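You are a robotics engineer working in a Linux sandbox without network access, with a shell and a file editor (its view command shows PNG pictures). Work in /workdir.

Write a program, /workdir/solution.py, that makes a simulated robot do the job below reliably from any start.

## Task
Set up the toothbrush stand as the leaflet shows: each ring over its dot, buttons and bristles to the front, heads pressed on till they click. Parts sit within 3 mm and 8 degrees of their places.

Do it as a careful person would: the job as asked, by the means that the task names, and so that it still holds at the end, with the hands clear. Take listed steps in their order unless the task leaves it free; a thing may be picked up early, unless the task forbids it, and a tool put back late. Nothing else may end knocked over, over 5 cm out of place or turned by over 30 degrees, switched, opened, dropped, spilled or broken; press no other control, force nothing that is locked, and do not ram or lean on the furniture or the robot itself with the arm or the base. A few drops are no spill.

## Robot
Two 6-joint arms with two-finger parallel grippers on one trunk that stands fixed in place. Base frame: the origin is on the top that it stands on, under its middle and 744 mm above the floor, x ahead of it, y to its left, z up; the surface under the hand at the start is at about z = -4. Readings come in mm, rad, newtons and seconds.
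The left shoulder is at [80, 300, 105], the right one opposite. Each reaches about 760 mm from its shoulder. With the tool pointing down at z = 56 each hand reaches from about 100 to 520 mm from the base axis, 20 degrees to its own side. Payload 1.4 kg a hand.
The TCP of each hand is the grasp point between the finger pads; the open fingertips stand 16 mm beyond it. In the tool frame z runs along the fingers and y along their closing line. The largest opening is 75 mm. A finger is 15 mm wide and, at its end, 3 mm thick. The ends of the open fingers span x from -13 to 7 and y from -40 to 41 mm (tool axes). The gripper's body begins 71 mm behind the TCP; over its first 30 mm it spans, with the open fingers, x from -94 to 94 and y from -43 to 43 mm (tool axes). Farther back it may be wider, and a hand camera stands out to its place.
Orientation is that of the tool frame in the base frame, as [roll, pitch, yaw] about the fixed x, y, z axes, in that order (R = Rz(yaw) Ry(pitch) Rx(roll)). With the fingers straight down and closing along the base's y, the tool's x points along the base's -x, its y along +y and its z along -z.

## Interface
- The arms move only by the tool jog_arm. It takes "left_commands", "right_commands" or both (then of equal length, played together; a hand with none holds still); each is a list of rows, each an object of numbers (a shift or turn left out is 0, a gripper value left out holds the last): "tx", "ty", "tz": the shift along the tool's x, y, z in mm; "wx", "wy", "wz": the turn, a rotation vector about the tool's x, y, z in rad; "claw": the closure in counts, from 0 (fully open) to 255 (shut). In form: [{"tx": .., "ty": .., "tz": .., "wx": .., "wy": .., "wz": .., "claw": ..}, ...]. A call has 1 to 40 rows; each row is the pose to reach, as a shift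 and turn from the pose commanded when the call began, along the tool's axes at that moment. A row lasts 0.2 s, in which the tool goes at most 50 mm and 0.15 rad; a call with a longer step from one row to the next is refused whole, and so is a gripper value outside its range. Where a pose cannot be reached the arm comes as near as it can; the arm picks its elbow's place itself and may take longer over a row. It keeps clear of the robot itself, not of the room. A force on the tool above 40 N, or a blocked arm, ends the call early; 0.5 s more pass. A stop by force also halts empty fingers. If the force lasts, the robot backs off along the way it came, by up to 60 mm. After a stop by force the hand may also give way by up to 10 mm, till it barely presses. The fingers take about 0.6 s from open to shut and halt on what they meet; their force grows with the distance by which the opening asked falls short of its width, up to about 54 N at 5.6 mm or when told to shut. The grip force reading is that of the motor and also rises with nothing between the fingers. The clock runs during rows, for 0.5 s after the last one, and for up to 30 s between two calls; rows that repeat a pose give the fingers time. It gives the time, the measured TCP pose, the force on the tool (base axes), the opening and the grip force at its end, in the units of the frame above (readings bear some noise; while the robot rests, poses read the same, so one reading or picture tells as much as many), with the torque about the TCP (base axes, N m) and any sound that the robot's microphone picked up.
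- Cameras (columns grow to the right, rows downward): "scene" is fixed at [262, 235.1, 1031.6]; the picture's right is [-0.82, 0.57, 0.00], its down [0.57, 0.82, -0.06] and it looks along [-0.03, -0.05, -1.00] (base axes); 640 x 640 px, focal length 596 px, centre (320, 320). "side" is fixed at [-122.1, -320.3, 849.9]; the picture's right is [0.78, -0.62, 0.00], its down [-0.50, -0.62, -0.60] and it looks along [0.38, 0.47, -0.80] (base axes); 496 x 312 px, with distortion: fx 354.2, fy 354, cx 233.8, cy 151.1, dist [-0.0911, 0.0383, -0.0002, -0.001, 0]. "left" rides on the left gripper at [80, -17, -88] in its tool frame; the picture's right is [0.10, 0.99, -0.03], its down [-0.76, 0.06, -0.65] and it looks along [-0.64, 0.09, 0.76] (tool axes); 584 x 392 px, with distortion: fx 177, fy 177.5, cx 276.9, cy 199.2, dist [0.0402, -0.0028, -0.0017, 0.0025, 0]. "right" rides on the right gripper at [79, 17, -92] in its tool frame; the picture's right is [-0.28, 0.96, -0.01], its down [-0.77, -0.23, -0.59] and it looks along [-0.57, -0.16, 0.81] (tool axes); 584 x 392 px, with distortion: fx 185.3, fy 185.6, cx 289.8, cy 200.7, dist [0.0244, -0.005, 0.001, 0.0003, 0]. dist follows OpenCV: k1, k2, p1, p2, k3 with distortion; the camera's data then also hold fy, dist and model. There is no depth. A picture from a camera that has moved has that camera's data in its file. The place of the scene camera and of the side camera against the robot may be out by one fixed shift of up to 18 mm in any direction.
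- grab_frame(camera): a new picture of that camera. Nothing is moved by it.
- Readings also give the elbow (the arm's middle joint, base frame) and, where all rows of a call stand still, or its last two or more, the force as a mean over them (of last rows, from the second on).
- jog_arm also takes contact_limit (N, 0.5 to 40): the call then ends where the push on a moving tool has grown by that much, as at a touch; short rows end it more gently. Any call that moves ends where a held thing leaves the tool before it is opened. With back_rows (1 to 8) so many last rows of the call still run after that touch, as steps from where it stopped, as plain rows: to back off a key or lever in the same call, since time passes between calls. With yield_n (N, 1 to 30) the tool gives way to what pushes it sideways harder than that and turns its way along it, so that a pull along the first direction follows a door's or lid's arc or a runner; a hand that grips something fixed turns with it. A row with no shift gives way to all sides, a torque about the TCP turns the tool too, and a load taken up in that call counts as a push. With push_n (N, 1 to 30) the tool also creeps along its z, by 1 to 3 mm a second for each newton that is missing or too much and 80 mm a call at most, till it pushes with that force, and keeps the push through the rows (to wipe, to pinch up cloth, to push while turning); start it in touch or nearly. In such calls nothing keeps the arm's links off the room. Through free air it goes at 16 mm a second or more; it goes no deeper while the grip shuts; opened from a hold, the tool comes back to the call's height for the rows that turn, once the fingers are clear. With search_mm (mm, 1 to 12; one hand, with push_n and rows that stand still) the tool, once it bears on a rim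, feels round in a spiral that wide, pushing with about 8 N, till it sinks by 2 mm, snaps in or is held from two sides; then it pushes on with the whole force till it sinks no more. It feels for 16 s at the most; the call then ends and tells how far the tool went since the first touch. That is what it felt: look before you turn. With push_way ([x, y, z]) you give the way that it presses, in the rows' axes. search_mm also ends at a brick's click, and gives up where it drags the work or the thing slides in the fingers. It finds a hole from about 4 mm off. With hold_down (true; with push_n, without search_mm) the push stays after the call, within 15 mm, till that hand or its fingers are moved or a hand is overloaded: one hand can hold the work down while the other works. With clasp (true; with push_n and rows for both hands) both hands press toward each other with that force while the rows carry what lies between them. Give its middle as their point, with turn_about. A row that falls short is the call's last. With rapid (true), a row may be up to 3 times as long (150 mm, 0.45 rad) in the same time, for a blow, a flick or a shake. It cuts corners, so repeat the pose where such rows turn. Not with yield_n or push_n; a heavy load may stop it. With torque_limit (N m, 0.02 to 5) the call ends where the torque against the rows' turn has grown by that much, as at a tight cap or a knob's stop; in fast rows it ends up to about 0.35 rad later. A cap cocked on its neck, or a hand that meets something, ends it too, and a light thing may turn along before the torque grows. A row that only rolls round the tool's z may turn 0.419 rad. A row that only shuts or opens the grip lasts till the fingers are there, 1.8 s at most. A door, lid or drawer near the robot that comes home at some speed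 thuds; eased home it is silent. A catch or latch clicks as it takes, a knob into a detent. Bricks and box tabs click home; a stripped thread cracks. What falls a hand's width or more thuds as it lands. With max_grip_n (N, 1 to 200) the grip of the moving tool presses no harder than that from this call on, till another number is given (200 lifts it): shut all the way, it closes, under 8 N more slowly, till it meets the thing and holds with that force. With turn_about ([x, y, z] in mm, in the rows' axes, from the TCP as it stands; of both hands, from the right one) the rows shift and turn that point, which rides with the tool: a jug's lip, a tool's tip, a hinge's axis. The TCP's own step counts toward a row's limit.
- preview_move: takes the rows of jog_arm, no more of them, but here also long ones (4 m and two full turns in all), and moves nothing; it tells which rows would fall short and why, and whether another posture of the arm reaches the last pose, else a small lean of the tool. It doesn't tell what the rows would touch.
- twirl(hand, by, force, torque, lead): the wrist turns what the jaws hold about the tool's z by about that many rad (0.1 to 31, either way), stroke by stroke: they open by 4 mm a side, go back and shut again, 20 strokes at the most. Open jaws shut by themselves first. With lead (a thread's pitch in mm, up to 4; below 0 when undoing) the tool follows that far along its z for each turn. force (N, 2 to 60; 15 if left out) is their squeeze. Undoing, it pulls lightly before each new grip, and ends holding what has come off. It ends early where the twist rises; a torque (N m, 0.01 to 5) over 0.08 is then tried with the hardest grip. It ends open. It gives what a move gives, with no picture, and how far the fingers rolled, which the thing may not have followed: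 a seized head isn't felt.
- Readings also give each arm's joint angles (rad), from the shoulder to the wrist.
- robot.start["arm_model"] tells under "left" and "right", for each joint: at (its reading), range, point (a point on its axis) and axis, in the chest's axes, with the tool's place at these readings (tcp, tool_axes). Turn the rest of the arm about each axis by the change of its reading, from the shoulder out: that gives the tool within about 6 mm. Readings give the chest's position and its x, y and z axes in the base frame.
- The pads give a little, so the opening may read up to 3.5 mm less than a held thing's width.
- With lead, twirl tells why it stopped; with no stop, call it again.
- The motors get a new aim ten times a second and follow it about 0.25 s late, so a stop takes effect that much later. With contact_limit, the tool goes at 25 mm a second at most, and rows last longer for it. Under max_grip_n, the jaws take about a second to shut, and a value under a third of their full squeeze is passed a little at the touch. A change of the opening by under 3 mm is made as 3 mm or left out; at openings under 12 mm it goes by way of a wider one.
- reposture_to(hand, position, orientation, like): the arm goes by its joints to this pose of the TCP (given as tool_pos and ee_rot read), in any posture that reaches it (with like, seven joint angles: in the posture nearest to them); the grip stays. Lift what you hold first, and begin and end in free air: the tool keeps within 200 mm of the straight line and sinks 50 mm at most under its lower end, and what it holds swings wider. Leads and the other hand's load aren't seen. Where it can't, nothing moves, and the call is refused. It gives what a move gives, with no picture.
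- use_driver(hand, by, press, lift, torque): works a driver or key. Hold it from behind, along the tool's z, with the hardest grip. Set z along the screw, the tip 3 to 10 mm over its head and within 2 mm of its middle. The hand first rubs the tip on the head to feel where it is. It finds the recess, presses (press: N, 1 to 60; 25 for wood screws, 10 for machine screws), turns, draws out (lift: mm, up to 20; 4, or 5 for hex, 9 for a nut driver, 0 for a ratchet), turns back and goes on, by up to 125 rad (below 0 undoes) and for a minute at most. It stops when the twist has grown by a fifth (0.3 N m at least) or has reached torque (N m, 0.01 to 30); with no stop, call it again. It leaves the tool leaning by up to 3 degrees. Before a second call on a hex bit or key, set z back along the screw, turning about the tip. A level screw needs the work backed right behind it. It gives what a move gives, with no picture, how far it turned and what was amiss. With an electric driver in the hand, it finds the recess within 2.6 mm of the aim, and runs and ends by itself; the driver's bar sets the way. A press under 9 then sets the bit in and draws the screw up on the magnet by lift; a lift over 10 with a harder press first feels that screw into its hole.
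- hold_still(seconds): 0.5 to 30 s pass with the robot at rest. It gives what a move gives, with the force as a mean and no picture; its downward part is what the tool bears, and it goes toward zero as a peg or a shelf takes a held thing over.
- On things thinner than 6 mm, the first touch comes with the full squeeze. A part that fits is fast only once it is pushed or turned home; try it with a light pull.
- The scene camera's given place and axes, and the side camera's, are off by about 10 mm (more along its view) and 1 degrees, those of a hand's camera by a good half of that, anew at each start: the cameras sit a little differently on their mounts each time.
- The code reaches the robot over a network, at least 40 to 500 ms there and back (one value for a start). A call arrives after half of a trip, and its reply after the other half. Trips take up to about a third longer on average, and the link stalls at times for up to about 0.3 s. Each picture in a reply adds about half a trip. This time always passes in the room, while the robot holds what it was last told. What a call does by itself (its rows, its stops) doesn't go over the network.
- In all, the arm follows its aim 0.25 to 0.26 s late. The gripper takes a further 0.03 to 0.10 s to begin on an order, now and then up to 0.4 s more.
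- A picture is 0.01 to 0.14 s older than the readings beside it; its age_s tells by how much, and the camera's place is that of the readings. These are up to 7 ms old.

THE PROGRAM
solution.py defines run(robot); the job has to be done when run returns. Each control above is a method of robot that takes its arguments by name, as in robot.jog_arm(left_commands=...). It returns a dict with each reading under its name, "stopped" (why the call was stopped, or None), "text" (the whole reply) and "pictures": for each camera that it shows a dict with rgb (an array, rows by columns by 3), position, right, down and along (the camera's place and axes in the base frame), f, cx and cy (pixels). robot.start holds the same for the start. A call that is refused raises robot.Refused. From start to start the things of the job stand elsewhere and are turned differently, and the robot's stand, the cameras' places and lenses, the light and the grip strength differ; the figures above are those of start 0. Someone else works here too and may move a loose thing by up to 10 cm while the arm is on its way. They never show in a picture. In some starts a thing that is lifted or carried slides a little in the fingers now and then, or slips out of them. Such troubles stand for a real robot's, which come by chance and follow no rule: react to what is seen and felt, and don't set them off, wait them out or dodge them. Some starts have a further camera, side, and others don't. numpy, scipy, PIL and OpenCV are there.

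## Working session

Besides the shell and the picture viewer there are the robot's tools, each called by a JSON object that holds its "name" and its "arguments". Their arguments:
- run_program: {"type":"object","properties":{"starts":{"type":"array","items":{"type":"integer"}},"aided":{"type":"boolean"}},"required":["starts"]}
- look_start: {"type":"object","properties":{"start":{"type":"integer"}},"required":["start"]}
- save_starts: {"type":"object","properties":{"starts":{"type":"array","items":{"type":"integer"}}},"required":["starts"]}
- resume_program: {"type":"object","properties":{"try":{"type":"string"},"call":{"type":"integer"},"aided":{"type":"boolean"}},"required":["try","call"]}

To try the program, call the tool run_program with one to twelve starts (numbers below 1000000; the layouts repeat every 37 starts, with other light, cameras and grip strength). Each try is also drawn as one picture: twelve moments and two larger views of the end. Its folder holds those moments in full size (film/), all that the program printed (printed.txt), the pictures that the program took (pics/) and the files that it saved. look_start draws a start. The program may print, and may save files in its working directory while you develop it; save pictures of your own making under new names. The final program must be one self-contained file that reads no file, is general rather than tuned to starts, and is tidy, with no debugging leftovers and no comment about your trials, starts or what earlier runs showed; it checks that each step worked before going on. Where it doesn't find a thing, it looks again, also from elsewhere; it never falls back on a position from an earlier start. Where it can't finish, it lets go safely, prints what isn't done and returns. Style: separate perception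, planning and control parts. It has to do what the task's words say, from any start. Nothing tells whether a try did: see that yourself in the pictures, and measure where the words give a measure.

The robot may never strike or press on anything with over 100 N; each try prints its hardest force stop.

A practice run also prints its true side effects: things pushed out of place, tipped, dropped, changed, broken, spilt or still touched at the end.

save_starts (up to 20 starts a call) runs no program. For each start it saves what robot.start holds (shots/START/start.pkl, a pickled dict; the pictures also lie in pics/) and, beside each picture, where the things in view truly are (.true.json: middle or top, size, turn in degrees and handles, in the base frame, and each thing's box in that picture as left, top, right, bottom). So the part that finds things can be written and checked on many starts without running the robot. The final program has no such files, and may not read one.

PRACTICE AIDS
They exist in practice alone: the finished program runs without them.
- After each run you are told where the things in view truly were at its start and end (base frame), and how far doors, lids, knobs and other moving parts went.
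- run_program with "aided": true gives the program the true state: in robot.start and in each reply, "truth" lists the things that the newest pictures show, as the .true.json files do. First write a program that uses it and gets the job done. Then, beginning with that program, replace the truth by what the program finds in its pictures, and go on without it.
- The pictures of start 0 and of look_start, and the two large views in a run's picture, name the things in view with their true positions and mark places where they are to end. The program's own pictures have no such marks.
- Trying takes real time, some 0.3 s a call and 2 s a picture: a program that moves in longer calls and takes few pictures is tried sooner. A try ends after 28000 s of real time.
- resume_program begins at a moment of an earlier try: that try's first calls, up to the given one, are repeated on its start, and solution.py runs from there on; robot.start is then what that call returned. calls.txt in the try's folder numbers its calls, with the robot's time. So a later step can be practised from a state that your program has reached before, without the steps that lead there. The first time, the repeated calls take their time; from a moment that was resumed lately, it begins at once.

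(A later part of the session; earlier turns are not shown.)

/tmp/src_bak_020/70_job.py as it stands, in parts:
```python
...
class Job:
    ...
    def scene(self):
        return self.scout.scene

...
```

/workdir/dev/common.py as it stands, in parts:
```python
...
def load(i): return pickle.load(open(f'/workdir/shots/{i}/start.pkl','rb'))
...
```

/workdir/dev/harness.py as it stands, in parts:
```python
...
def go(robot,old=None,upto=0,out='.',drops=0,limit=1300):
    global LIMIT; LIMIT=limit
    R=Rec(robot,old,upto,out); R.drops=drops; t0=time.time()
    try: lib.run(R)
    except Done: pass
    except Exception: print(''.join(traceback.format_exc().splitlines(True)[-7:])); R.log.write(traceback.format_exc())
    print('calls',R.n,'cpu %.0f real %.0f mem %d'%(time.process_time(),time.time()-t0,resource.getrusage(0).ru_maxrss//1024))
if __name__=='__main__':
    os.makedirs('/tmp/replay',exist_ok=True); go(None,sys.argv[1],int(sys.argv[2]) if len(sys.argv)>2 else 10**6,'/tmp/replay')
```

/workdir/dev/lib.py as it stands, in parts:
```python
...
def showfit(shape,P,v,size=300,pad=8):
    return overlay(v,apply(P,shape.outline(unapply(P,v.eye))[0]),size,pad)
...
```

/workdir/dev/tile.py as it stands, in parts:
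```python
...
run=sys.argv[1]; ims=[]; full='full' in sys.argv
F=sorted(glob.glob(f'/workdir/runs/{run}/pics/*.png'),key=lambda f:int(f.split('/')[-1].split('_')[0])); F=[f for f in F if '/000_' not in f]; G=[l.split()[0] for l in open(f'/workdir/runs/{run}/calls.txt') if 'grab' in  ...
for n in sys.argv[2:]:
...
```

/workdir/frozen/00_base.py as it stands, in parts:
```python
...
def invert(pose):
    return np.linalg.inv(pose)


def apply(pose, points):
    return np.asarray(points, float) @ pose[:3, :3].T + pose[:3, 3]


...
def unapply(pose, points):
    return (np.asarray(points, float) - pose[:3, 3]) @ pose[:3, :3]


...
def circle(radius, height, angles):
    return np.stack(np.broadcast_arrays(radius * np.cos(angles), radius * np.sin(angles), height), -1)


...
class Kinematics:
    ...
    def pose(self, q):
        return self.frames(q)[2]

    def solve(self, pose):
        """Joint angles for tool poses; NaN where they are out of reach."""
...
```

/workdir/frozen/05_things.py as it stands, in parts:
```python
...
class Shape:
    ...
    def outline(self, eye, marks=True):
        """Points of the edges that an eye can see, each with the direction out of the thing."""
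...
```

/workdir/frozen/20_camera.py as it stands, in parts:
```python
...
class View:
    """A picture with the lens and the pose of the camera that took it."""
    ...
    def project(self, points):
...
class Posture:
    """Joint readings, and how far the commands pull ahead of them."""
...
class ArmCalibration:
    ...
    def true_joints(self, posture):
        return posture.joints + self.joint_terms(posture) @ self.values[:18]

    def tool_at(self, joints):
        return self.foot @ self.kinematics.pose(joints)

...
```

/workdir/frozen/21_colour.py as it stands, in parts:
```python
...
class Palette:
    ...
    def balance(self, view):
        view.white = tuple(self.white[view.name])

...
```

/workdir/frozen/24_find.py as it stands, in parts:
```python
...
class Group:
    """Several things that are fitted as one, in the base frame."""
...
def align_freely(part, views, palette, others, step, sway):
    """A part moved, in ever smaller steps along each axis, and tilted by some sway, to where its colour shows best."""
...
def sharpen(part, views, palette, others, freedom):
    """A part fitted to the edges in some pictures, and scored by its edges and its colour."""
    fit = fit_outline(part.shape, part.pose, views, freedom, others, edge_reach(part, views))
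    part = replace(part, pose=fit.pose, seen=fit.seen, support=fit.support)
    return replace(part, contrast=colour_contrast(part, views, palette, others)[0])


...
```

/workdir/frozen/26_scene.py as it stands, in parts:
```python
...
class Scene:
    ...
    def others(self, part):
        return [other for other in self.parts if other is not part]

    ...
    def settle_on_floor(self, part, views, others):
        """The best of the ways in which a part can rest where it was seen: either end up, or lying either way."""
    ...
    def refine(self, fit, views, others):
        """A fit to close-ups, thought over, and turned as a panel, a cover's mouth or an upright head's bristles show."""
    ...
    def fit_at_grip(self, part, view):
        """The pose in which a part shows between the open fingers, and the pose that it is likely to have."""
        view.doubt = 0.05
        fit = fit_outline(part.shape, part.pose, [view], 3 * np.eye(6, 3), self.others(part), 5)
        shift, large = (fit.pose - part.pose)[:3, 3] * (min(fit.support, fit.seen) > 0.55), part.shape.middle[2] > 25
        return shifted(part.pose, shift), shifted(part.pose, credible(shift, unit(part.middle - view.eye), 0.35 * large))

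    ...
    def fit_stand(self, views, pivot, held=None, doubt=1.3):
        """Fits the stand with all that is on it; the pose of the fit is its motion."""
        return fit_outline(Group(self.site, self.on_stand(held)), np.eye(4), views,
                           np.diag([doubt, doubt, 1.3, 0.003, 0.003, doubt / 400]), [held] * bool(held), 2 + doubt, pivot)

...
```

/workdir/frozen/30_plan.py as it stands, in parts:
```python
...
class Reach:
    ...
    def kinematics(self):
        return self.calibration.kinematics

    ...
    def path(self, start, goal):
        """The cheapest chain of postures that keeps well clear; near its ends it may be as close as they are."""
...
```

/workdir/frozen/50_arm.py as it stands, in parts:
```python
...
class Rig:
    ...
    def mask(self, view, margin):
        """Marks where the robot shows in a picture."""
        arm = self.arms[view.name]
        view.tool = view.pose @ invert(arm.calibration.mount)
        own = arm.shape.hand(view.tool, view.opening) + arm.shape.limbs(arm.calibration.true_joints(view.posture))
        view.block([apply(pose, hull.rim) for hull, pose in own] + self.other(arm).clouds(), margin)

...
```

```bash
cd /workdir && cat dev/lib.py dev/stub.py; sed -n 140,402p src/24_find.py; cat runs/035_start66/pics/380_right.json | tr -d ' \n' | cut -c1-600
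```

```text
"dev: loads all src parts into one namespace"
import glob,sys,os
sys.path.insert(0,'/workdir/dev')
from common import *
np.set_printoptions(precision=2,suppress=True,linewidth=170)
def debug(*a,**k): print(*a)
for _f in sorted(glob.glob(os.environ.get('SRC','/workdir/src')+'/*.py')): exec(compile(open(_f).read(),_f,'exec'))
View.colours=lambda self,p:self.sample(self.rgb.astype(np.float32),p); View.doubt=.6
def rd(r,h): return make_pose(Rotation.from_euler('xyz',r[h+'_ee_rot']).as_matrix(),r[h+'_tool_pos'])
def oldviews(run):
    s=load(int(run.split('start')[1])); cal={}
    for h in HANDS: cal[h]=ArmCalibration(Kinematics(s,h),invert(rd(s,h))@View(h,s['pictures'][h]).pose)
    V=[]
    for e in runpics(run):
        if e['cam'] not in HANDS: continue
        v=View(e['cam'],e['pic']); k=cal[v.name].kinematics; q=k.solve(v.pose@invert(cal[v.name].stated_mount))
        v.posture=Posture(q,k.solve(e['cmd'])-q); v.width=e['state'][v.name+'_gripper_width']; V.append(v)
    for h in HANDS:
        m=np.percentile([v.rgb.mean(2) for v in V if v.name==h],60,axis=0)<85
        for v in V:
            if v.name==h: v.blocked=m
    return V,cal
from scipy.optimize import least_squares
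def calviews(run):
    V,cal=oldviews(run); P,vals,X=pickle.load(open(f'/workdir/dev/cal_{run}.pkl','rb'))
    for v,p in zip(V,P): v.pose=p; v.blocked=ndimage.binary_dilation(v.blocked,iterations=4)
    for h in HANDS: cal[h].values=vals[h]
    return V,cal,X
def dimfit(model,x0,views,reaches=(6,4,3,2,1.5,1.5,1.2),sig=None):
    "model(dict,view)->points,tangents,visible"
    names=list(x0); x=np.array([x0[n] for n in names],float); xs=x.copy(); sg=np.array([(sig or {}).get(n,30) for n in names])
    for reach in reaches:
        ob=[]
        for v in views:
            p,t,vis=model(dict(zip(names,x)),v); e,a,w=find_edges(v,p,t,reach); ob.append((v,e,a,np.sqrt(w*vis)))
        f=lambda x:np.concatenate([(((v.project(model(dict(zip(names,x)),v)[0])-e)*a).sum(1)*w)[w>0] for v,e,a,w in ob]+[np.repeat((x-xs)/sg/10,100)])
        r=least_squares(f,x,loss='cauchy',f_scale=reach/4,max_nfev=10); x=r.x
    print('med',np.median(abs(r.fun[:-100*len(x)])),len(r.fun)-100*len(x),{n:round(float(a),2) for n,a in zip(names,x)})
    return dict(zip(names,x))
def overlay(v,pts,size=500,pad=8,extra=()):
    u=v.project(pts); ok=((u>0)&(u<v.size)).all(1); u0=u[ok] if ok.any() else np.array([[0,0],v.size])
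    c=(u0.min(0)+u0.max(0))/2; h=(u0.max(0)-u0.min(0)).max()/2+pad; s=size/(2*h)*(-1 if v.name in HANDS else 1)
    M=np.array([[s,0,size/2-s*c[0]],[0,s,size/2-s*c[1]]]); im=cv2.warpAffine(v.rgb,M,(size,size),flags=cv2.INTER_CUBIC)
    for uu,col in [(u,(0,255,0))]+[(v.project(e),(255,0,0)) for e in extra]:
        for p in uu*s+M[:,2]: cv2.circle(im,(int(p[0]*8),int(p[1]*8)),7,col,-1,cv2.LINE_AA,3)
    return im
def sideview(v,base,w,z0,z1,res=0.25,grid=10,axis=UP):
    base=np.array(base,float); t=unit(np.cross(base-v.eye,axis)); x,z=np.meshgrid(np.arange(-w,w,res),np.arange(z1,z0,-res))
    im=np.clip(v.colours(v.project(base+x[...,None]*t+z[...,None]*axis)),0,255).astype(np.uint8)
    for zz in np.arange(np.ceil(z0/grid)*grid,z1,grid):
        r=min(int(round((z1-zz)/res)),len(im)-1); im[r,::4]=(0,255,0); cv2.putText(im,str(int(zz)),(0,r),0,0.35,(0,255,0),1)
    for xx in np.arange(np.ceil(-w/grid)*grid,w,grid): im[::4,int(round((xx+w)/res))]=(0,255,0)
    return im
def tool_rot(az,pitch,roll=0.): return rot_z(az)@rot_y(np.pi-pitch)@rot_z(roll)
def tpose(A,p,pitch,daz=0,roll=0,az=None):
    p=np.array(p,float); return make_pose(tool_rot(heading(p-A.kinematics.base)+daz if az is None else az,pitch,roll),p)
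def jgo(A,T,**k):
    q=A.calibration.joints_for(T); assert A.kinematics.slack(q)>0.02,(q,T[:3,3]); A.follow([q],**k)
def devarms(robot,run):
    vals=pickle.load(open(f'/workdir/dev/cal_{run}.pkl','rb'))[1]; AA=[Arm(robot,h) for h in HANDS]
    for A in AA:
        A.calibration.values=vals[A.hand]; p=A.tool[:3,3]
        jgo(A,tpose(A,p+[-5,0,60],0.3),dwell=0); jgo(A,tpose(A,p+[-40,0,140],0.6)); A.anchor()
    return AA
def tr(A,name,near):
    c=[t for t in A.reading['truth'] if t['name'].endswith(name)]
    t=min(c,key=lambda t:norm(np.array(t['centre'])-near)); return t
def trs(A,name,near):
    try: t=tr(A,name,near); return f"{name} {t['centre']} yaw {t['yaw']} tilt {t['tilt']} z {t['foot_top_z']}"
    except Exception: return name+' ?'
def extra(A): return {k:v for k,v in A.reading.items() if not k.startswith(('left_','right_','chest','left joints','right joints')) and k not in('text','t','truth','pictures','stopped')}
class Wrap:
    def __init__(s,robot,start): s._r=robot; s.start=start
    def __getattr__(s,k): return getattr(s._r,k)
def resumearms(robot,run):
    vals=pickle.load(open(f'/workdir/dev/cal_{run}.pkl','rb'))[1]; W=Wrap(robot,load(int(run.split('start')[1]))); AA=[Arm(W,h) for h in HANDS]
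    for A in AA: A.calibration.values=vals[A.hand]; A.rest(); A.anchor()
    return AA
def drawhulls(im,v,pieces,col,s=2):
    for hull,P in pieces:
        p=apply(P,hull.rim); p=p[unapply(v.pose,p)[:,2]>8]
        if len(p)>2: cv2.polylines(im,[cv2.convexHull(((v.project(p)+.5)*s).astype(np.int32))],True,col,1)
def loadsurvey(run):
    s,out=pickle.load(open(f'/workdir/runs/{run}/survey.pkl','rb')); cal={};sh={};V=[];F=[];tru={}
    for h in HANDS: cal[h]=ArmCalibration(Kinematics(s,h),invert(rd(s,h))@View(h,s['pictures'][h]).pose); sh[h]=ArmShape(cal[h].kinematics,cal[h].stated_mount)
    for e in out:
        v=View(e['name'],e['pic']); v.truth=e['truth']
        if v.name not in HANDS: F.append(v); continue
        c=cal[v.name]; o=HANDS[1-HANDS.index(v.name)]; q=c.kinematics.solve(v.pose@invert(c.stated_mount)); v.posture=Posture(q,e['command']-q); v.opening=e['opening']; v.other=e['other']
        pcs=sh[v.name].whole(q,c.kinematics.pose(q),e['opening']); qo=e['other'][0]
        v.blocked=ndimage.binary_dilation(v.outline_mask([apply(P,h.rim) for h,P in pcs[:7]+pcs[10:]+sh[o].whole(qo,cal[o].kinematics.pose(qo),e['other'][2])]),iterations=12); V.append(v)
    return s,V,F,cal,sh
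SURV=['011_start3','011_start13']+[f'012_start{i}' for i in (1,2,4,5,9,12,19,20,21,23,24,30)]
def survey(run):
    s,V,F,cal,sh=loadsurvey(run); f=f'/workdir/dev/cache/{run}.pkl'
    if not os.path.exists(f):
        X=calibrate_arms(V,cal); pickle.dump(([v.pose for v in V],{h:cal[h].values for h in HANDS},X),open(f,'wb'))
    P,vals,X=pickle.load(open(f,'rb'))
    for h in HANDS: cal[h].values=vals[h]
    for v,p in zip(V,P):
        v.pose=p; v.doubt=.25; c=cal[v.name]; o=HANDS[1-HANDS.index(v.name)]; v.tool=p@invert(c.mount); pcs=sh[v.name].whole(c.true_joints(v.posture),v.tool,v.opening); qo=cal[o].true_joints(Posture(v.other[0],np.zeros(6)))
        v.blocked=ndimage.binary_dilation(v.outline_mask([apply(P,h.rim) for h,P in pcs[:7]+pcs[10:]+sh[o].whole(qo,cal[o].tool_at(qo),v.other[2])]),iterations=2)
    T={}
    for v in V+F:
        for t in v.truth: T[(t['name'],round(t['centre'][0]/8),round(t['centre'][1]/8))]=t
    return s,V,F,cal,X,list(T.values())

KN={'handle':HANDLE,'ring':RING,'head':HEAD,'cover':COVER,'cup':CUP}
def tparts(T):
    out=[]
    for t in T:
        k=KN.get(t['name'].split()[-1])
        if k and not any(o[1]['name']==t['name'] and norm(np.array(o[1]['centre'])-t['centre'])<10 for o in out): out.append((k,t))
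    return out
def nearviews(V,p,n=8):
    return sorted([v for v in V if v.shows(v.project(p),8) and unapply(v.pose,p)[2]>30],key=lambda v:v.pixel_size(p))[:n]
def showfit(shape,P,v,size=300,pad=8):
    return overlay(v,apply(P,shape.outline(unapply(P,v.eye))[0]),size,pad)
def psurvey(run):
    s,V,F,cal,X,T=survey(run); sh={h:ArmShape(cal[h].kinematics,cal[h].mount) for h in HANDS}; pal=Palette(V,sh)
    for v in V: pal.balance(v)
    return V,cal,sh,pal,X,T
def untint(t): 
    g=t[...,2]*10; return np.clip(np.exp(np.stack([g+t[...,0],g,g+t[...,1]],-1))*190,0,255).astype(np.uint8)
def pscene(run):
    V,cal,sh,pal,X,T=psurvey(run); site=find_stand(V,pal); find_board(V,pal,site); S=Scene(site,pal); f=f'/workdir/dev/cache/{run}_parts.pkl'
    if not os.path.exists(f):
        D=S.discover(V)
        for d in D:
            if S.is_new(d): print('doubt',d,d.middle,d.score); S.parts.append(d)
        pickle.dump([(p.kind.name,p.colour,p.pose,p.score) for p in S.parts],open(f,'wb'))
    S.parts=[Part(KN[n],c,part_shape(KN[n],site.scale),P,sc) for n,c,P,sc in pickle.load(open(f,'rb'))]; S.map_clutter(V,X)
    return V,cal,sh,S,T

def _kind(n): return KN[n]
Kind.__reduce__=lambda s:(_kind,(s.name,))
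Arm.force=property(lambda s:np.array(s.reading[s.hand+'_wrist_force']))
import os,sys; sys.path.insert(0,'/workdir/dev'); os.environ['SRC']='/workdir/frozen'
import harness
def run(robot): harness.go(robot)
    grid = level_grid((40, -650), (600, 650), 3, PLATE_TOP)
    tints, counts = common_tints(views, grid)
    for least in (0.5, 0.15, 0.9):
        plates = ndimage.binary_fill_holes((palette.likeness("white", tints) > least) & (counts > 1))
        labels, count = ndimage.label(cv2.morphologyEx(plates.astype(np.uint8), cv2.MORPH_OPEN,
                                                       cv2.getStructuringElement(cv2.MORPH_ELLIPSE, (17, 17))))
        for label in range(1, count + 1):
            centre, sides, angle = cv2.minAreaRect(grid[labels == label, :2].astype(np.float32))
            scale = max(sides) / (2 * (PLATE_CORNER[1] + PLATE[0][0]))
            if 0.8 < scale < 1.25 and 2.3 < max(sides) / min(sides) < 4:
                yield centre, np.radians(angle) + np.pi / 2 * (sides[0] > sides[1]), scale


def find_stand(views, palette):
    """Looks for a long white plate with three dots of different colours."""
    for centre, front, scale in find_plates(views, palette):
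        near = best_views(views, np.r_[centre, PLATE_TOP], 14)
        fits = [fit_outline(stand_shape(scale), make_pose(rot_z(front + flip), np.r_[centre, height]), near,
                            np.diag([8, 8, 8, 0, 0, 0.05]), reach=7, growth=0.05)
                for flip in (0, np.pi) for height in (-6, 2, 10)]
        fit = max(fits, key=lambda fit: fit.support)
        inside, outside = (np.median(common_tints(near, apply(fit.pose, scale * fit.growth * rings))[0], 1)
                           for rings in DOTS[:, None] + circle(np.array([4, 15])[:, None, None], 0, around(8)))
        names = palette.name_dots(inside - outside)
        if names:
            palette.colours.update(zip(names, inside))
            return Site(fit.pose, scale * fit.growth, names)
    return None


def find_board(views, palette, site):
    """Finds the light border of the board around the stand, the dark board next to it, and the floor's colours."""
    distances, edges, insides, outsides = np.arange(0, 300, 1.5), [], [], []
    for direction, start, widths in (((1, 0, 0), 58, (-250, 250)), ((0, -1, 0), 200, (-200, 40)),
                                     ((0, 1, 0), 200, (-40, 200))):
        lines = ((start + distances)[:, None, None] * np.array(direction)
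                 + np.linspace(*widths, 60)[:, None] * np.cross(UP, direction))
        profile = np.median(common_tints(views, apply(site.pose, site.scale * lines))[0], 1)
        rise = (profile[4:] - profile[:-4]) @ [0, -1, 10]
        border = np.argmax(rise > min(0.25, 0.6 * rise.max())) + 3
        edges.append(site.scale * (start + distances[border] + site.BOARD_BORDER))
        insides.append(profile[max(border - 40, 0):border - 2])
        outsides.append(profile[border + 12:border + 28])
        if direction[1] < 0:
            site.gap = site.scale * (distances[22 + rise[border + 20:border + 80].argmin()] - 2 * site.BOARD_BORDER)
    site.board_edges = tuple(edges)
    palette.colours.update(board=np.median(np.vstack(insides), 0), table=np.median(np.vstack(outsides), 0))


def resting_pose(part, rotation, spot):
    """The pose in which a part, so turned, has its middle over a spot of the floor."""
    lowest = (part.shape.creases[:, 0] @ rotation[2]).min()
    return make_pose(rotation, spot - np.r_[(rotation @ part.shape.middle)[:2], lowest])


def lying_turn(kind, direction, roll=0.0):
    return rot_z(direction) @ rot_y(np.pi / 2 - kind.taper) @ rot_z(roll)


def colour_contrast(part, views, palette, others=(), shifts=np.zeros((1, 3)), band=0.0):
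    """How much more of a part's colour lies just inside its outline than outside, for some shifts of it."""
    total, weight = np.zeros(len(shifts)), 1e-6
    for view in views:
        points, outward = part.shape.outline(unapply(part.pose, view.eye), marks=False)
        every = slice(None, None, len(points) // 40 + 1)
        points, outward = apply(part.pose, points[every]), outward[every] @ part.pose[:3, :3].T
        seen, pixel = open_to_view(view, points, others), view.pixel_size(part.middle)
        if seen.sum() > 5:
            step = outward[seen] * max(band, 1.6 * pixel, 1.4, 0.13 * part.kind.radius)
            pixels = view.project(np.vstack([points[seen] - step, points[seen] + step]) + shifts[:, None])
            contrast = palette.contrast(part.colour, *np.hsplit(view.sample(view.tints, pixels), 2))
            one_sided = norm(contrast @ (outward[seen] - outward[seen].mean(0))) / seen.sum()
            worth = seen.mean() * min(1.0, 1.2 / pixel) ** 2
            total, weight = total + worth * (contrast.mean(1) - 0.7 * one_sided), weight + worth
    return total / max(weight, 0.3)


def align_by_colour(part, spot, lying, views, palette, others):
    """The best resting pose of a part near a spot."""
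    def trial(direction, centre, along, across):
        rotation = lying_turn(part.kind, direction) if lying else part.pose[:3, :3]
        shifts = level_grid((-2, -2), (3, 3), 1, 0).reshape(-1, 3) * [along, across, 0] @ rot_z(direction).T
        moved = replace(part, pose=resting_pose(part, rotation, centre))
        scores = colour_contrast(moved, views, palette, others, shifts, band=0.8 * across)
        return scores.max(), direction, centre + shifts[scores.argmax()], rotation

    across = 0.3 * part.kind.radius
    along, turn = max(across, 0.25 * part.shape.middle[2] * lying), np.pi / 8
    trials = [trial(direction, spot, along, across) for direction in around(16 if lying else 1)]
    for _ in range(3):
        _, direction, centre, _ = max(trials, key=lambda row: row[0])
        along, across, turn = 0.55 * along, 0.55 * across, 0.5 * turn
        trials = [trial(direction + side * turn, centre, along, across) for side in ((-1, 0, 1) if lying else (0,))]
    contrast, _, centre, rotation = max(trials, key=lambda row: row[0])
    return replace(part, pose=resting_pose(part, rotation, centre), contrast=contrast)


def align_freely(part, views, palette, others, step, sway):
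    """A part moved, in ever smaller steps along each axis, and tilted by some sway, to where its colour shows best."""
    shifts = np.unique(np.array(list(itertools.product((-1, -0.5, 0, 0.5, 1), repeat=3))) * step, axis=0)
    tilts = np.unique(level_grid((-1, -1), (2, 2), 1, 0).reshape(-1, 3) * sway, axis=0)
    for share in 0.72 ** np.arange(7):
        trials = [replace(part, pose=part.pose @ turned_about(part.shape.middle, share * tilt)) for tilt in tilts]
        scores = np.array([colour_contrast(trial, views, palette, others, share * shifts, 0.45 * share * part.kind.radius)
                           for trial in trials])
        trial, shift = np.unravel_index((scores - 1e-4 * norm(shifts) - 1e-3 * norm(tilts)[:, None]).argmax(), scores.shape)
        part = replace(part, pose=shifted(trials[trial].pose, share * shifts[shift]))
    return part


def end_for_end(part):
    pivot = part.shape.bulk if part.kind is HANDLE else part.shape.middle
    return replace(part, pose=part.pose @ turned_about(pivot, [np.pi, 0, 0]))


def ways_round(part):
    """A part as it is, and end for end where it may rest so and its outline can tell."""
    return [part, end_for_end(part)] if part.kind is CUP or part.lying and part.kind.keyed else [part]


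def find_mouth(cover, views):
    """A lying cover with its open end where slanting views show streaks inside a dark rim."""
    disc, lead = np.vstack([circle(radius, 0, around(6 * radius)) for radius in range(1, 8)]), 0.0
    for view in views:
        facing = unit(view.eye - cover.middle) @ cover.pose[:3, 2]
        points = np.vstack([disc, circle(10.3, 0, around(40))]) * cover.shape.scale + 2 * (facing > 0) * cover.shape.middle
        grey = 1000 * view.sample(view.tints, view.project(apply(cover.pose, points))[None])[0, :, 2]
        inner, plane = grey[:len(disc)], disc + UP
        streaks = np.std(inner - plane @ np.linalg.lstsq(plane, inner)[0])
        lead += facing ** 3 * np.clip(streaks + np.median(inner) - np.median(grey[len(disc):]) - 3, -12, 12)
    return end_for_end(cover) if lead > 0 else cover


def turned_on_axis(part, angle):
    return replace(part, pose=part.pose @ make_pose(rot_z(angle)))


def find_panel(handle, views, others):
    """A handle turned about its axis to where its dark panel shows, within the outline that each picture gives it."""
    angles, darkness, bare = around(360), np.zeros(360), copy.copy(handle.shape)
    bare.marks = bare.marks[:0]
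    rings = bare.scale * np.vstack([circle(HANDLE.radius, np.linspace(45, 97, 9)[:, None], angles),
                                    circle(HANDLE.radius - 1, np.linspace(106, 114, 4)[:, None], angles)])
    for view in views:
        fit = fit_outline(bare, handle.pose, [view], np.diag([2, 2, 1, 0.005, 0.005, 0]), others, edge_reach(handle, [view]))
        points = apply(fit.pose, rings)
        shades = view.sample(view.tints, view.project(points)) @ [-2, 2, -10]
        facing = (unit(view.eye - points[4]) * (circle(1, 0, angles) @ fit.pose[:3, :3].T)).sum(1)
        worth = open_to_view(view, points[4], others) * open_to_view(view, points[10], others) * np.maximum(facing - 0.05, 0)
        step = np.clip(np.median(shades[:9], 0) - shades[9:].mean(0) - 0.35, -0.3, 0.3)
        darkness += step * worth * (fit.support / view.pixel_size(handle.middle)) ** 2
    darkness = ndimage.uniform_filter1d(darkness, int(np.degrees(2 * PANEL_ANGLE)) | 1, mode="wrap")
    return turned_on_axis(handle, angles[ndimage.gaussian_filter1d(darkness, 1, mode="wrap").argmax()])


def find_blue_side(head, views, others):
    """A head turned about its axis to where its brush shows the bluest."""
    angles, total, weight = around(72), np.zeros(72), np.full(72, 0.1)
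    radii = np.r_[np.linspace(5, 8.5, 5), np.linspace(-2.5, -0.5, 5)]
    points = apply(head.pose, head.shape.scale * circle(radii[:, None], BRUSH_HEIGHT, angles))
    for view in views:
        step = np.subtract(*view.sample(view.tints, view.project(points)).reshape(2, 5, 72, 3).mean(1))
        worth = open_to_view(view, points[2], others) * open_to_view(view, points[7], others)
        worth = worth / view.pixel_size(points[2, 0]) ** 2
        total, weight = total + worth * np.clip(step @ [-1, 1, 0], -0.15, 0.15), weight + worth
    return turned_on_axis(head, angles[ndimage.gaussian_filter1d(total / weight, 5, mode="wrap").argmax()])


def tuft_points(part, view):
    """Rows of points across that side of a head's tufts which a picture shows, and how squarely it is seen."""
    sight = unit(unapply(part.pose, view.eye) - part.shape.scale * BRUSH_HEIGHT * UP)
    rows = circle(5.0, np.linspace(3.6, 7.8, 6)[:, None], np.arctan2(sight[1], -sight[2]) + np.linspace(-1, 1, 25))
    return part.shape.scale * (rows @ rot_y(np.pi / 2).T + BRUSH_HEIGHT * UP), 1 - sight[0] ** 2


def find_bristles(part, views):
    """A head turned about its axis to where close-ups show the most stripes on its tufts."""
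    choices, strength = [turned_on_axis(part, angle) for angle in around(72)], np.zeros(72)
    for (k, choice), view in itertools.product(enumerate(choices), views):
        points, worth = tuft_points(choice, view)
        grey = view.sample(view.tints, view.project(apply(choice.pose, points)))[..., 2].mean(0)
        strength[k] += worth * max(abs(np.diff(grey)).sum() - 2 * np.ptp(grey), 0)
    return choices[ndimage.gaussian_filter1d(strength, 3, mode="wrap").argmax()]


def follow_bristles(part, views):
    """A head turned a little, so that its brush runs along the stripes between the tufts."""
    turns = np.linspace(-0.35, 0.35, 71)
    strength = np.zeros(len(turns))
    for view in views:
        points, worth = tuft_points(part, view)
        middle = points.mean((0, 1))
        points = apply(part.pose, middle + (points - middle).reshape(-1, 3) @ rot_z(-turns))
        grey = view.sample(view.levels, view.project(points))[..., 0].reshape(len(turns), 6, 25)
        strength += worth * (np.diff(grey.mean(1)) ** 2).mean(1)
    return turned_on_axis(part, turns[ndimage.gaussian_filter1d(strength, 5).argmax()])


def resting_freedom(part, shift=3.0):
    """The likely errors of a part that rests on the floor."""
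    freedom = np.diag([shift, shift, 0.7, 0, 0, 0.3 * (part.lying or part.kind.keyed)])
    if part.lying:
        freedom[3:, 3] = 0.3 * part.kind.keyed * part.pose[:3, 2]
        freedom[3:, 4] = 0.02 * np.cross(UP, part.pose[:3, 2])
    return freedom


def edge_reach(part, views):
    """How many pixels from a part's outline its edges are looked for."""
    return max([3.0] + [min(2.2 / view.pixel_size(part.middle), 5) for view in views])


def sharpen(part, views, palette, others, freedom):
    """A part fitted to the edges in some pictures, and scored by its edges and its colour."""
    fit = fit_outline(part.shape, part.pose, views, freedom, others, edge_reach(part, views))
    part = replace(part, pose=fit.pose, seen=fit.seen, support=fit.support)
    return replace(part, contrast=colour_contrast(part, views, palette, others)[0])


def fit_part(part, views, palette, others, freedom):
    """A part fitted to some pictures; where it has a front, that is found anew."""
    if part.kind.keyed:
        find_front = find_panel if part.kind is HANDLE else find_blue_side
        part = find_front(sharpen(part, views, palette, others, freedom), views, others)
    return sharpen(part, views, palette, others, freedom)


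def find_blobs(kind, colour, palette, tints, background, step):
    """On a grid, how much each point is the very middle of a patch of a colour against a background."""
    patch = cv2.GaussianBlur(tints, (0, 0), 0.4 * kind.radius / step)
    blobs = cv2.GaussianBlur(np.float32(palette.contrast(colour, patch, background)), (0, 0), 0.5 * kind.radius / step)
    blobs -= cv2.GaussianBlur(blobs, (0, 0), 2.0 * kind.radius / step)
    return blobs * (blobs == ndimage.maximum_filter(blobs, int(2 * kind.radius / step) | 1))


def find_parts(wanted, views, palette, site, known, ground, earlier=()):
    """Looks over a grid of the floor for loose parts of some kinds and colours; the likeliest come first.

    They may stand out from their surroundings, or from what earlier pictures show there.
    """
    step, found = ground[1, 0, 0] - ground[0, 0, 0], []
    ground = np.dstack([ground[..., :2], site.floor(ground)])
    groups = [views, earlier] if earlier else [views]
    overhead = functools.cache(lambda level: [common_tints(group, ground + level * UP) for group in groups])
    free = np.all([site.in_work_area(ground)]
                  + [norm(ground[..., :2] - part.middle[:2]) > part.kind.radius for part in known], 0)
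    for (kind, colour), lying in itertools.product(dict.fromkeys(wanted), (False, True)):
        model = Part(kind, colour, part_shape(kind, site.scale), site.pose)
        height = 1.3 * kind.radius if lying else kind.plainest
        (tints, counts), *before = overhead(min((8, 24, 64, 110), key=lambda level: abs(level - height)))
        backgrounds = [cv2.GaussianBlur(tints, (0, 0), 2.0 * kind.radius / step)]
        backgrounds += [cv2.GaussianBlur(old, (0, 0), 0.4 * kind.radius / step) for old, _ in before]
        guesses = []
        for background in backgrounds:
            blobs = find_blobs(kind, colour, palette, np.where(counts[..., None] > 0, tints, background), background, step)
            peaks = (blobs > 0.1) & free & ~site.looks_like(colour, ground)
            for spot in ground[peaks][np.argsort(-blobs[peaks])][:10 if lying else 40]:
                near = best_views(views, spot + 0.6 * height * UP, 8)
                guesses.append((align_by_colour(model, spot, lying, near, palette, known), near))
        for guess, near in sorted(guesses, key=lambda row: -row[0].contrast)[:8]:
            if guess.contrast > 0.15:
                found.append(fit_part(guess, near, palette, known, resting_freedom(guess)))
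    return sorted(found, key=lambda part: -part.score)
{"position":[209.1,-126.9,227.0],"right":[-0.615,0.7883,0.0181],"down":[0.3641,0.2635,0.8933],"along":[0.6994,0.5559,-0.4491],"f":196.2,"cx":294.4,"cy":184.2,"fy":196.2,"dist":[0.0189,0.0056,0.0019,-0.0004,0],"model":"radial","age_s":0.023}
```

```bash
cd /workdir/dev && ls t1[2-9]*.py | tail -3; cat > state.py <<'EOF'
"dev: replays a logged try up to a call and returns the Job (cached); views from plain runs"
from harness import *
import json
def job_at(run,upto):
    f=f'/workdir/dev/cache/job_{run}_{upto}.pkl'
    if not os.path.exists(f):
        keep=[]; init=lib.Job.__init__
        def grab(s,*a): init(s,*a); keep.append(s)
        lib.Job.__init__=grab; os.makedirs('/tmp/replay',exist_ok=True); go(None,run,upto,'/tmp/replay'); lib.Job.__init__=init
        J=keep[0]
        for a in J.rig.arms.values(): a.robot=None
        pickle.dump(J,open(f,'wb'))
    lib.debug=lambda *a:None
    return pickle.load(open(f,'rb'))
def picfile(run,call):
    F=sorted(glob.glob(f'/workdir/runs/{run}/pics/*.png'),key=lambda f:int(f.split('/')[-1].split('_')[0])); F=[f for f in F if '/000_' not in f]
    G=[int(l.split()[0]) for l in open(f'/workdir/runs/{run}/calls.txt') if 'grab' in l]
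    return F[G.index(call)] if call else dict(zip(G,F))
def plain(J,f,opening=34,pull=np.zeros(6)):
    d=json.load(open(f[:-3]+'json')); d['rgb']=cv2.imread(f)[...,::-1].copy(); h=f.split('_')[-1][:-4]; arm=J.rig.arms[h]; v=View(h,d)
    q=arm.kinematics.solve(v.pose@invert(arm.calibration.stated_mount)); v.posture,v.opening=Posture(q,pull),opening
    v.pose=arm.calibration.tool_at(arm.calibration.true_joints(v.posture))@arm.calibration.mount; J.rig.mask(v,2); J.scene.palette.balance(v); return v
EOF
cat > u1.py <<'EOF'
from state import *
J=job_at('037_start66',346); S=J.scene; R='033_start66'
ring=[p for p in S.parts if p.colour=='pink'][0]; print(ring.middle, S.site.pose[:3,3], S.site.scale)
V={n:plain(J,picfile(R,n),34 if n<320 else 17.4) for n in (304,306,309,318,322)}; V[330]=plain(J,'/workdir/runs/035_start66/pics/380_right.png',17.4)
fresh=S.refine(S.settle_on_floor(ring,[V[304],V[306]],S.parts),[V[304],V[306]],S.others(ring)); print('fresh',fresh.middle,fresh.score,fresh.pose[2,2])
for n in (304,306,309,318):
    a=align_freely(fresh,[V[n]],S.palette,[],(8,8,0),0); V[n].doubt=.05; a=sharpen(a,[V[n]],S.palette,[],np.diag([3,3,.01,0,0,0])); b=sharpen(a,[V[n]],S.palette,[],np.diag([30,30,30,0,0,0]))
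    print(n,'on floor',a.middle,round(a.score,2),'free',b.middle,round(b.score,2),'tip',apply(V[n].tool,(0,0,13.5)))
seen,likely=S.fit_at_grip(fresh,V[318]); print('seen',seen[:3,3],'likely',likely[:3,3])
ims=[showfit(ring.shape,fresh.pose,V[n],300,25) for n in (304,306,309,318)]
cv2.imwrite('/workdir/pics/a.png',np.hstack(ims)[...,::-1])
for n in (322,330): print(n,apply(V[n].tool,(0,0,13.5)), apply(V[n].tool,unapply(V[318].tool,a.middle)),apply(V[n].tool,unapply(V[318].tool,b.middle)),apply(V[n].tool,unapply(V[318].tool,fresh.middle)))
print([p.middle for p in S.parts if p.kind is HANDLE])
EOF
time python u1.py
```

```text
t17.py
t18.py
t19.py
calls 346 cpu 101 real 101 mem 312
[363.67  82.53   8.36] [ 282.64 -116.69    4.34] 0.9895882945587838
fresh [373.12  81.51   8.54] 0.5299253851325622 1.0
304 on floor [372.89  81.49   8.54] 0.91 free [372.93  81.5    8.29] 0.91 tip [390.73 154.24 126.42]
306 on floor [362.12  85.82   8.54] 0.69 free [365.41  81.63  14.37] 0.71 tip [397.73  98.7  112.61]
309 on floor [361.06  84.45   8.54] 0.78 free [364.67  84.4    5.21] 0.85 tip [362.08  80.98  40.3 ]
318 on floor [361.79  82.69   8.54] 0.83 free [359.67  82.76   9.61] 0.87 tip [373.26  80.62  12.49]
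seen [373.12  81.51   4.08] likely [373.12  81.51   4.08]
322 [302.71 -63.61 198.88] [293.06 -70.13 194.88] [291.48 -71.54 195.94] [302.02 -63.08 194.91]
330 [300.99 -63.22 155.35] [291.4  -69.74 151.23] [289.81 -71.17 152.28] [300.34 -62.67 151.38]
[array([ 285.7 , -173.16,   98.1 ]), array([301.9 , -63.51,  98.1 ]), array([ 293.8 , -118.34,   98.1 ])]
real	1m42.947s
user	1m41.433s
sys	0m0.601s
```

View /workdir/pics/a.png

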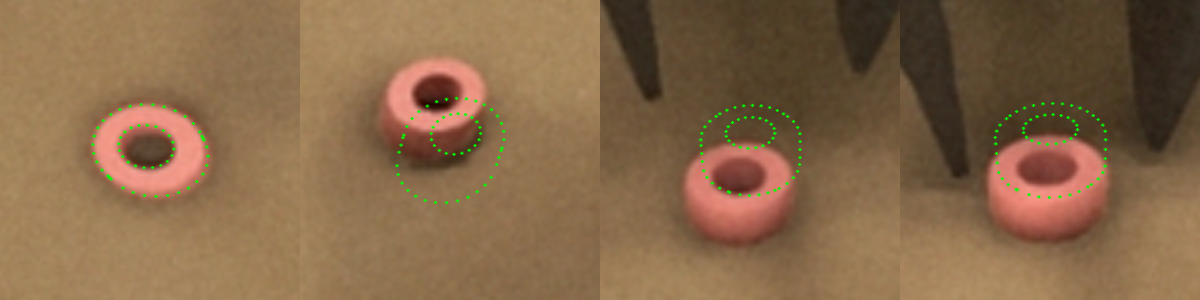

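```bash
cd /workdir/dev && cat > u2.py <<'EOF'
from state import *
J=job_at('037_start66',346); S=J.scene; R='033_start66'
ims=[]
for n in (225,227,229,231,264,266,268,300,302,304,306,309):
    f=picfile(R,n); v=plain(J,f); d=json.load(open(f[:-3]+'json'))
    v.doubt=.05; fit=S.fit_stand([v],S.site.pose[:3,3],doubt=6)
    print(n,v.name,v.posture.joints if hasattr(v.posture,'joints') else v.posture[0],d['age_s'],round(fit.support,2),round(fit.seen,2),(fit.pose@S.site.pose-S.site.pose)[:3,3])
    if n in(304,227):
        im=cv2.resize(v.rgb,None,fx=2,fy=2)
        for p in v.project(Group(S.site,S.parts).outline(v.eye)[0]):
            if abs(p).max()<2000: cv2.circle(im,(int(2*p[0]+.5),int(2*p[1]+.5)),1,(0,255,0),-1)
        ims.append(im[::-1,::-1])
cv2.imwrite('/workdir/pics/a.png',np.vstack(ims)[...,::-1])
EOF
python u2.py; sed -n 125,213p ../src/00_base.py; sed -n 75,150p ../src/20_camera.py; grep -n "def viewpoint" -A42 ../src/30_plan.py
```

```text
225 left [-0.68  0.42  1.64  0.28  0.67 -1.46] 0.049 0.57 0.92 [ 1.98 -0.52 -2.05]
227 left [-1.04  0.1   1.72  0.92 -0.5  -0.78] 0.032 0.66 0.49 [0.5  0.82 0.63]
229 left [-0.99  0.07  1.9   1.09 -0.38  1.32] 0.033 0.92 0.04 [ 0.28 -0.38 -0.07]
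231 left [-1.04 -0.61  2.55  0.45 -0.87 -1.38] 0.051 0.0 0.0 [0. 0. 0.]
264 right [ 0.24 -0.1   1.71  1.05 -0.37 -0.21] 0.047 0.67 0.6 [ 0.48  1.65 -0.8 ]
266 right [ 1.01  0.56  1.31  0.5   0.04 -1.71] 0.04 0.0 0.0 [0. 0. 0.]
268 right [0.97 0.52 1.62 0.04 0.98 1.8 ] 0.025 1.0 0.06 [-1.49  0.31  0.01]
300 right [ 0.31  0.32  1.49  1.26 -0.41  0.48] 0.042 0.7 0.98 [-1.31  1.5  -1.04]
302 right [ 0.45  0.32  1.38  1.39 -0.02  1.08] 0.032 0.69 0.89 [-2.39  0.8  -1.26]
304 right [ 0.7   0.92  0.68  0.99 -0.74  0.76] 0.024 0.93 0.03 [ 6.44 -2.93  0.04]
306 right [ 0.84  0.55  1.17  0.92 -0.39 -1.45] 0.04 1.0 0.05 [-2.16  3.09 -0.41]
309 right [0.94 0.73 1.08 1.02 0.22 0.81] 0.045 0.79 0.09 [-0.53  0.41 -2.52]
    """The shortest rotation vector that takes one direction to another."""
    cross = np.cross(source, target)
    return unit(cross) * np.arctan2(norm(cross), np.dot(source, target))


def circle(radius, height, angles):
    return np.stack(np.broadcast_arrays(radius * np.cos(angles), radius * np.sin(angles), height), -1)


def around(count):
    return (np.arange(count) + 0.5) * 2 * np.pi / count


class Kinematics:
    """One arm as its motors see it: base yaw, three pitch joints, wrist yaw and roll."""

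    LINK_MASSES = (1.5, 1.0, 0.5, 1.0)
    STIFFNESS = np.array([100.0, 100.0, 100.0, 10.0, 10.0, 10.0])

    def __init__(self, start, hand):
        model = start["arm_model"][hand]
        chest = np.array(start["chest position"])
        points, at = np.array(model["point"]) + chest, model["at"]
        forearm = points[4] - points[3]
        side_axis = np.array(model["axis"][5])
        wrist = points[5] + side_axis * ((points[6] - points[5]) @ side_axis)
        self.base = np.array([points[0, 0], points[0, 1], points[1, 2]])
        self.lengths = (norm((points[1] - points[0])[:2]), norm(points[3] - points[1]),
                        norm(forearm), norm(wrist - points[4]))
        self.bend = at[1] + at[3] - np.arctan2(norm(forearm[:2]), forearm[2])
        self.tip = np.array(model["tool_axes"]) @ (np.array(model["tcp"]) + chest - wrist)
        ranges = np.array(model["range"])
        self.limits = np.array([sorted(ranges[0] * np.sign(model["axis"][0][2])), ranges[1],
                                np.minimum(ranges[3], 2.92), ranges[4], ranges[5] - np.pi / 2, ranges[6]])

    def frames(self, q):
        """A point on each joint's axis, the axes and the tool's pose."""
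        q = np.moveaxis(np.asarray(q, float), -1, 0)
        yaw = rot_z(q[0])
        shoulder = self.base + yaw[..., 0] * self.lengths[0]
        elbow = shoulder + (yaw @ rot_y(q[1]))[..., 2] * self.lengths[1]
        knuckle = elbow + (yaw @ rot_y(q[1] + q[2] - self.bend))[..., 2] * self.lengths[2]
        pitch = yaw @ rot_y(q[1] + q[2] + q[3])
        wrist = knuckle + pitch[..., 2] * self.lengths[3]
        tool = pitch @ rot_x(q[4]) @ rot_z(q[5])
        points = np.stack([np.broadcast_to(self.base, wrist.shape), shoulder, elbow, knuckle, wrist, wrist], -2)
        axes = np.stack([yaw[..., 2], yaw[..., 1], yaw[..., 1], yaw[..., 1], pitch[..., 0], tool[..., 2]], -2)
        return points, axes, make_pose(tool, wrist + tool @ self.tip)

    def pose(self, q):
        return self.frames(q)[2]

    def solve(self, pose):
        """Joint angles for tool poses; NaN where they are out of reach."""
        offset, upper, fore, link = self.lengths
        wrist = pose[..., :3, 3] - pose[..., :3, :3] @ self.tip - self.base
        yaw = heading(wrist)
        local = rot_z(-yaw) @ pose[..., :3, :3]
        side = -np.arcsin(np.clip(local[..., 1, 2], -1, 1))
        pitch = np.arctan2(local[..., 0, 2], local[..., 2, 2]) % (2 * np.pi)
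        roll = heading((rot_x(-side) @ rot_y(-pitch) @ local)[..., 0])
        out = norm(wrist[..., :2]) - offset - link * np.sin(pitch)
        up = wrist[..., 2] - link * np.cos(pitch)
        cosine = (out ** 2 + up ** 2 - upper ** 2 - fore ** 2) / (2 * upper * fore)
        fold = np.arccos(np.where(abs(cosine) < 1, cosine, np.nan))
        lift = np.arctan2(out, up) - np.arctan2(fore * np.sin(fold), upper + fore * cosine)
        return np.stack([yaw, lift, fold + self.bend, pitch - lift - fold - self.bend, side, roll], -1)

    def slack(self, q):
        """How far postures are from a joint limit, from full stretch, and from the wrist being over the foot."""
        room = np.minimum(q - self.limits[:, 0], self.limits[:, 1] - q).min(-1)
        out = self.lengths[0] + np.sin(np.cumsum(q[..., 1:4], -1) - [0, self.bend, 0]) @ self.lengths[1:]
        return np.nan_to_num(np.min([room, q[..., 2] - self.bend - 0.25, (out - 35) / 200], 0), nan=-1.0)

    def bearing(self, q, push):
        """The torques on the joints, in N m, where the tool bears down on something with some newtons."""
        points, axes, tool = self.frames(q)
        return 1e-3 * push * np.cross(axes, tool[..., None, :3, 3] - points) @ UP

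    def gravity(self, q):
        """Rough torques of the arm's own weight on its joints, in N m."""
        points, axes, tool = self.frames(q)
        centres = [(points[1] + points[2]) / 2, (points[2] + points[3]) / 2,
                   (points[3] + 3 * points[4]) / 4, points[4] + tool[:3, :3] @ [6, 0, 52]]
        torques = np.zeros(6)
        for last, mass, centre in zip((2, 3, 4, 6), self.LINK_MASSES, centres):
            moments = np.cross(centre - points[:last], -9.81e-3 * mass * UP)
            torques[:last] += (axes[:last] * moments).sum(1)
        return torques

    @property
    def tints(self):
        return self.tints_against(self.white)

    def outline_mask(self, clouds):
        """The pixels inside the convex outline of any of some clouds of points."""
        mask = np.zeros(self.rgb.shape[:2], np.uint8)
        for points in clouds:
            ahead = points[unapply(self.pose, points)[:, 2] > 8]
            if len(ahead) > 2:
                cv2.fillConvexPoly(mask, cv2.convexHull(np.rint(self.project(ahead)).astype(np.int32)), 1)
        return mask > 0

    def block(self, clouds, margin):
        self.blocked = ndimage.binary_dilation(self.outline_mask(clouds), iterations=margin)

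    def pixel_size(self, point):
        return max(unapply(self.pose, point)[2], 20.0) / self.focal[0]


@dataclass
class Posture:
    """Joint readings, and how far the commands pull ahead of them."""
    joints: np.ndarray
    pull: np.ndarray


class ArmCalibration:
    """Where an arm's fingers and camera truly are for given joint readings.

    The values are the joints' offsets, their sag per N m, their backlash, the error of the
    camera's mount and that of the arm's foot. Readings are taken to be about right in the home pose.
    """

    EXPECTED = np.r_[np.zeros(6), 1e-3 * np.array([0, 1.0, 1.4, 4, 15, 0, -2.7, -0.6, -0.5, -0.5, -1.1, -1.2]),
                     np.zeros(10), -0.017, 0]
    SPREAD = np.r_[1e-3 * np.array([7, 9, 11, 40, 35, 50, 0.01, 0.4, 1, 3, 6, 1, 0.7, 0.3, 0.3, 0.4, 0.6, 0.5]),
                   6, 6, 11, 0.012, 0.012, 0.012, 2, 2, 1.5, 0.003, 0.005, 0.001]
    SCATTER = 1e-3 * np.array([1.2, 0.6, 0.7, 1.2, 1.2, 1.2])
    HOME = (338, 0, 18)
    REST_PULL = 1e-3 * np.array([0, -1, 1, -2, 0, 0])

    def __init__(self, kinematics, mount):
        self.kinematics = kinematics
        self.stated_mount = mount
        self.values = self.EXPECTED.copy()
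        self.levelling = np.eye(4)
        self.home = kinematics.solve(make_pose(rot_y(np.pi), kinematics.base + self.HOME))
        points, axes, tool = kinematics.frames(self.home)
        self.home_slopes = np.cross(axes, tool[:3, 3] - points).T

    @property
    def mount(self):
        return self.stated_mount @ make_pose(rot_exp(self.values[21:24]), self.values[18:21])

    @property
    def sag(self):
        return self.values[6:12]

    @property
    def foot(self):
        read, true = self.kinematics.pose([self.home, self.home + self.values[:6]])[:, :3, 3]
        tilt = turned_about(self.kinematics.base, self.values[27:30])
        return self.levelling @ shifted(tilt, self.values[24:27] + read - true)

    def joint_terms(self, posture):
        side = np.clip((posture.pull - self.REST_PULL) / 0.004, -1, 1)
        return np.hstack([np.eye(6), np.diag(self.kinematics.gravity(posture.joints)), np.diag(side)])

    def true_joints(self, posture):
        return posture.joints + self.joint_terms(posture) @ self.values[:18]

    def tool_at(self, joints):
        return self.foot @ self.kinematics.pose(joints)

186:    def viewpoint(self, lens, here, target, size, liking, lowest):
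187-        """The best posture from which the camera sees a ball around a target, with its cost.
188-
189-        The liking gives costs for offsets from the target to the camera. The hand keeps above a lowest height.
190-        """
191-        count, pick = 5000, CHANCE.uniform
192-        rotations = (rot_z(heading(target - self.kinematics.base) + pick(-0.7, 0.7, count))
193-                     @ rot_y(np.pi - pick(-0.5, 1.3, count)) @ rot_x(pick(-0.9, 0.9, count)) @ rot_z(pick(-1.9, 1.9, count)))
194-        distances = np.exp(pick(np.log(65), np.log(420), count))
195-        spots = lens.eye + lens.rays(pick(0.12, 0.88, (count, 2)) * lens.size) * distances[:, None]
196-        ball = size * np.vstack([np.eye(3), -np.eye(3), np.zeros(3)])
197-        framed = lens.shows(lens.project(spots[:, None] + ball), 8).all(1)
198-        tools = make_pose(rotations, target - np.einsum("nij,nj->ni", rotations, spots))
199-        joints = self.calibration.joints_for(tools)
200-        offsets = (tools @ lens.pose)[:, :3, 3] - target
201-        off_centre = norm((lens.project(spots) - lens.centre) / lens.focal)
202-        costs = liking(offsets) + self.travel(joints, here) / 1500 + 0.25 * off_centre ** 2
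203-        at_home = (tools[:, 2, 3] > lowest + 10) & (tools[:, 0, 3] < 530)
204-        order = np.flatnonzero(framed & at_home & (self.calibration.slack(joints) > 0.08))
205-        order = order[np.argsort(costs[order])][:400]
206-        steps = np.linspace((1.5 * size + 10) / distances[order], 1, 40, axis=1)
207-        margins, heights, gaps = self.room(joints[order])
208-        in_sight = self.terrain.room(target + steps[..., None] * offsets[order, None])[0] > 0
209-        good = (margins >= 16) & (heights > lowest) & (gaps > 10) & in_sight
210-        return (costs[order[good][0]], joints[order[good][0]]) if good.any() else (np.inf, None)
```

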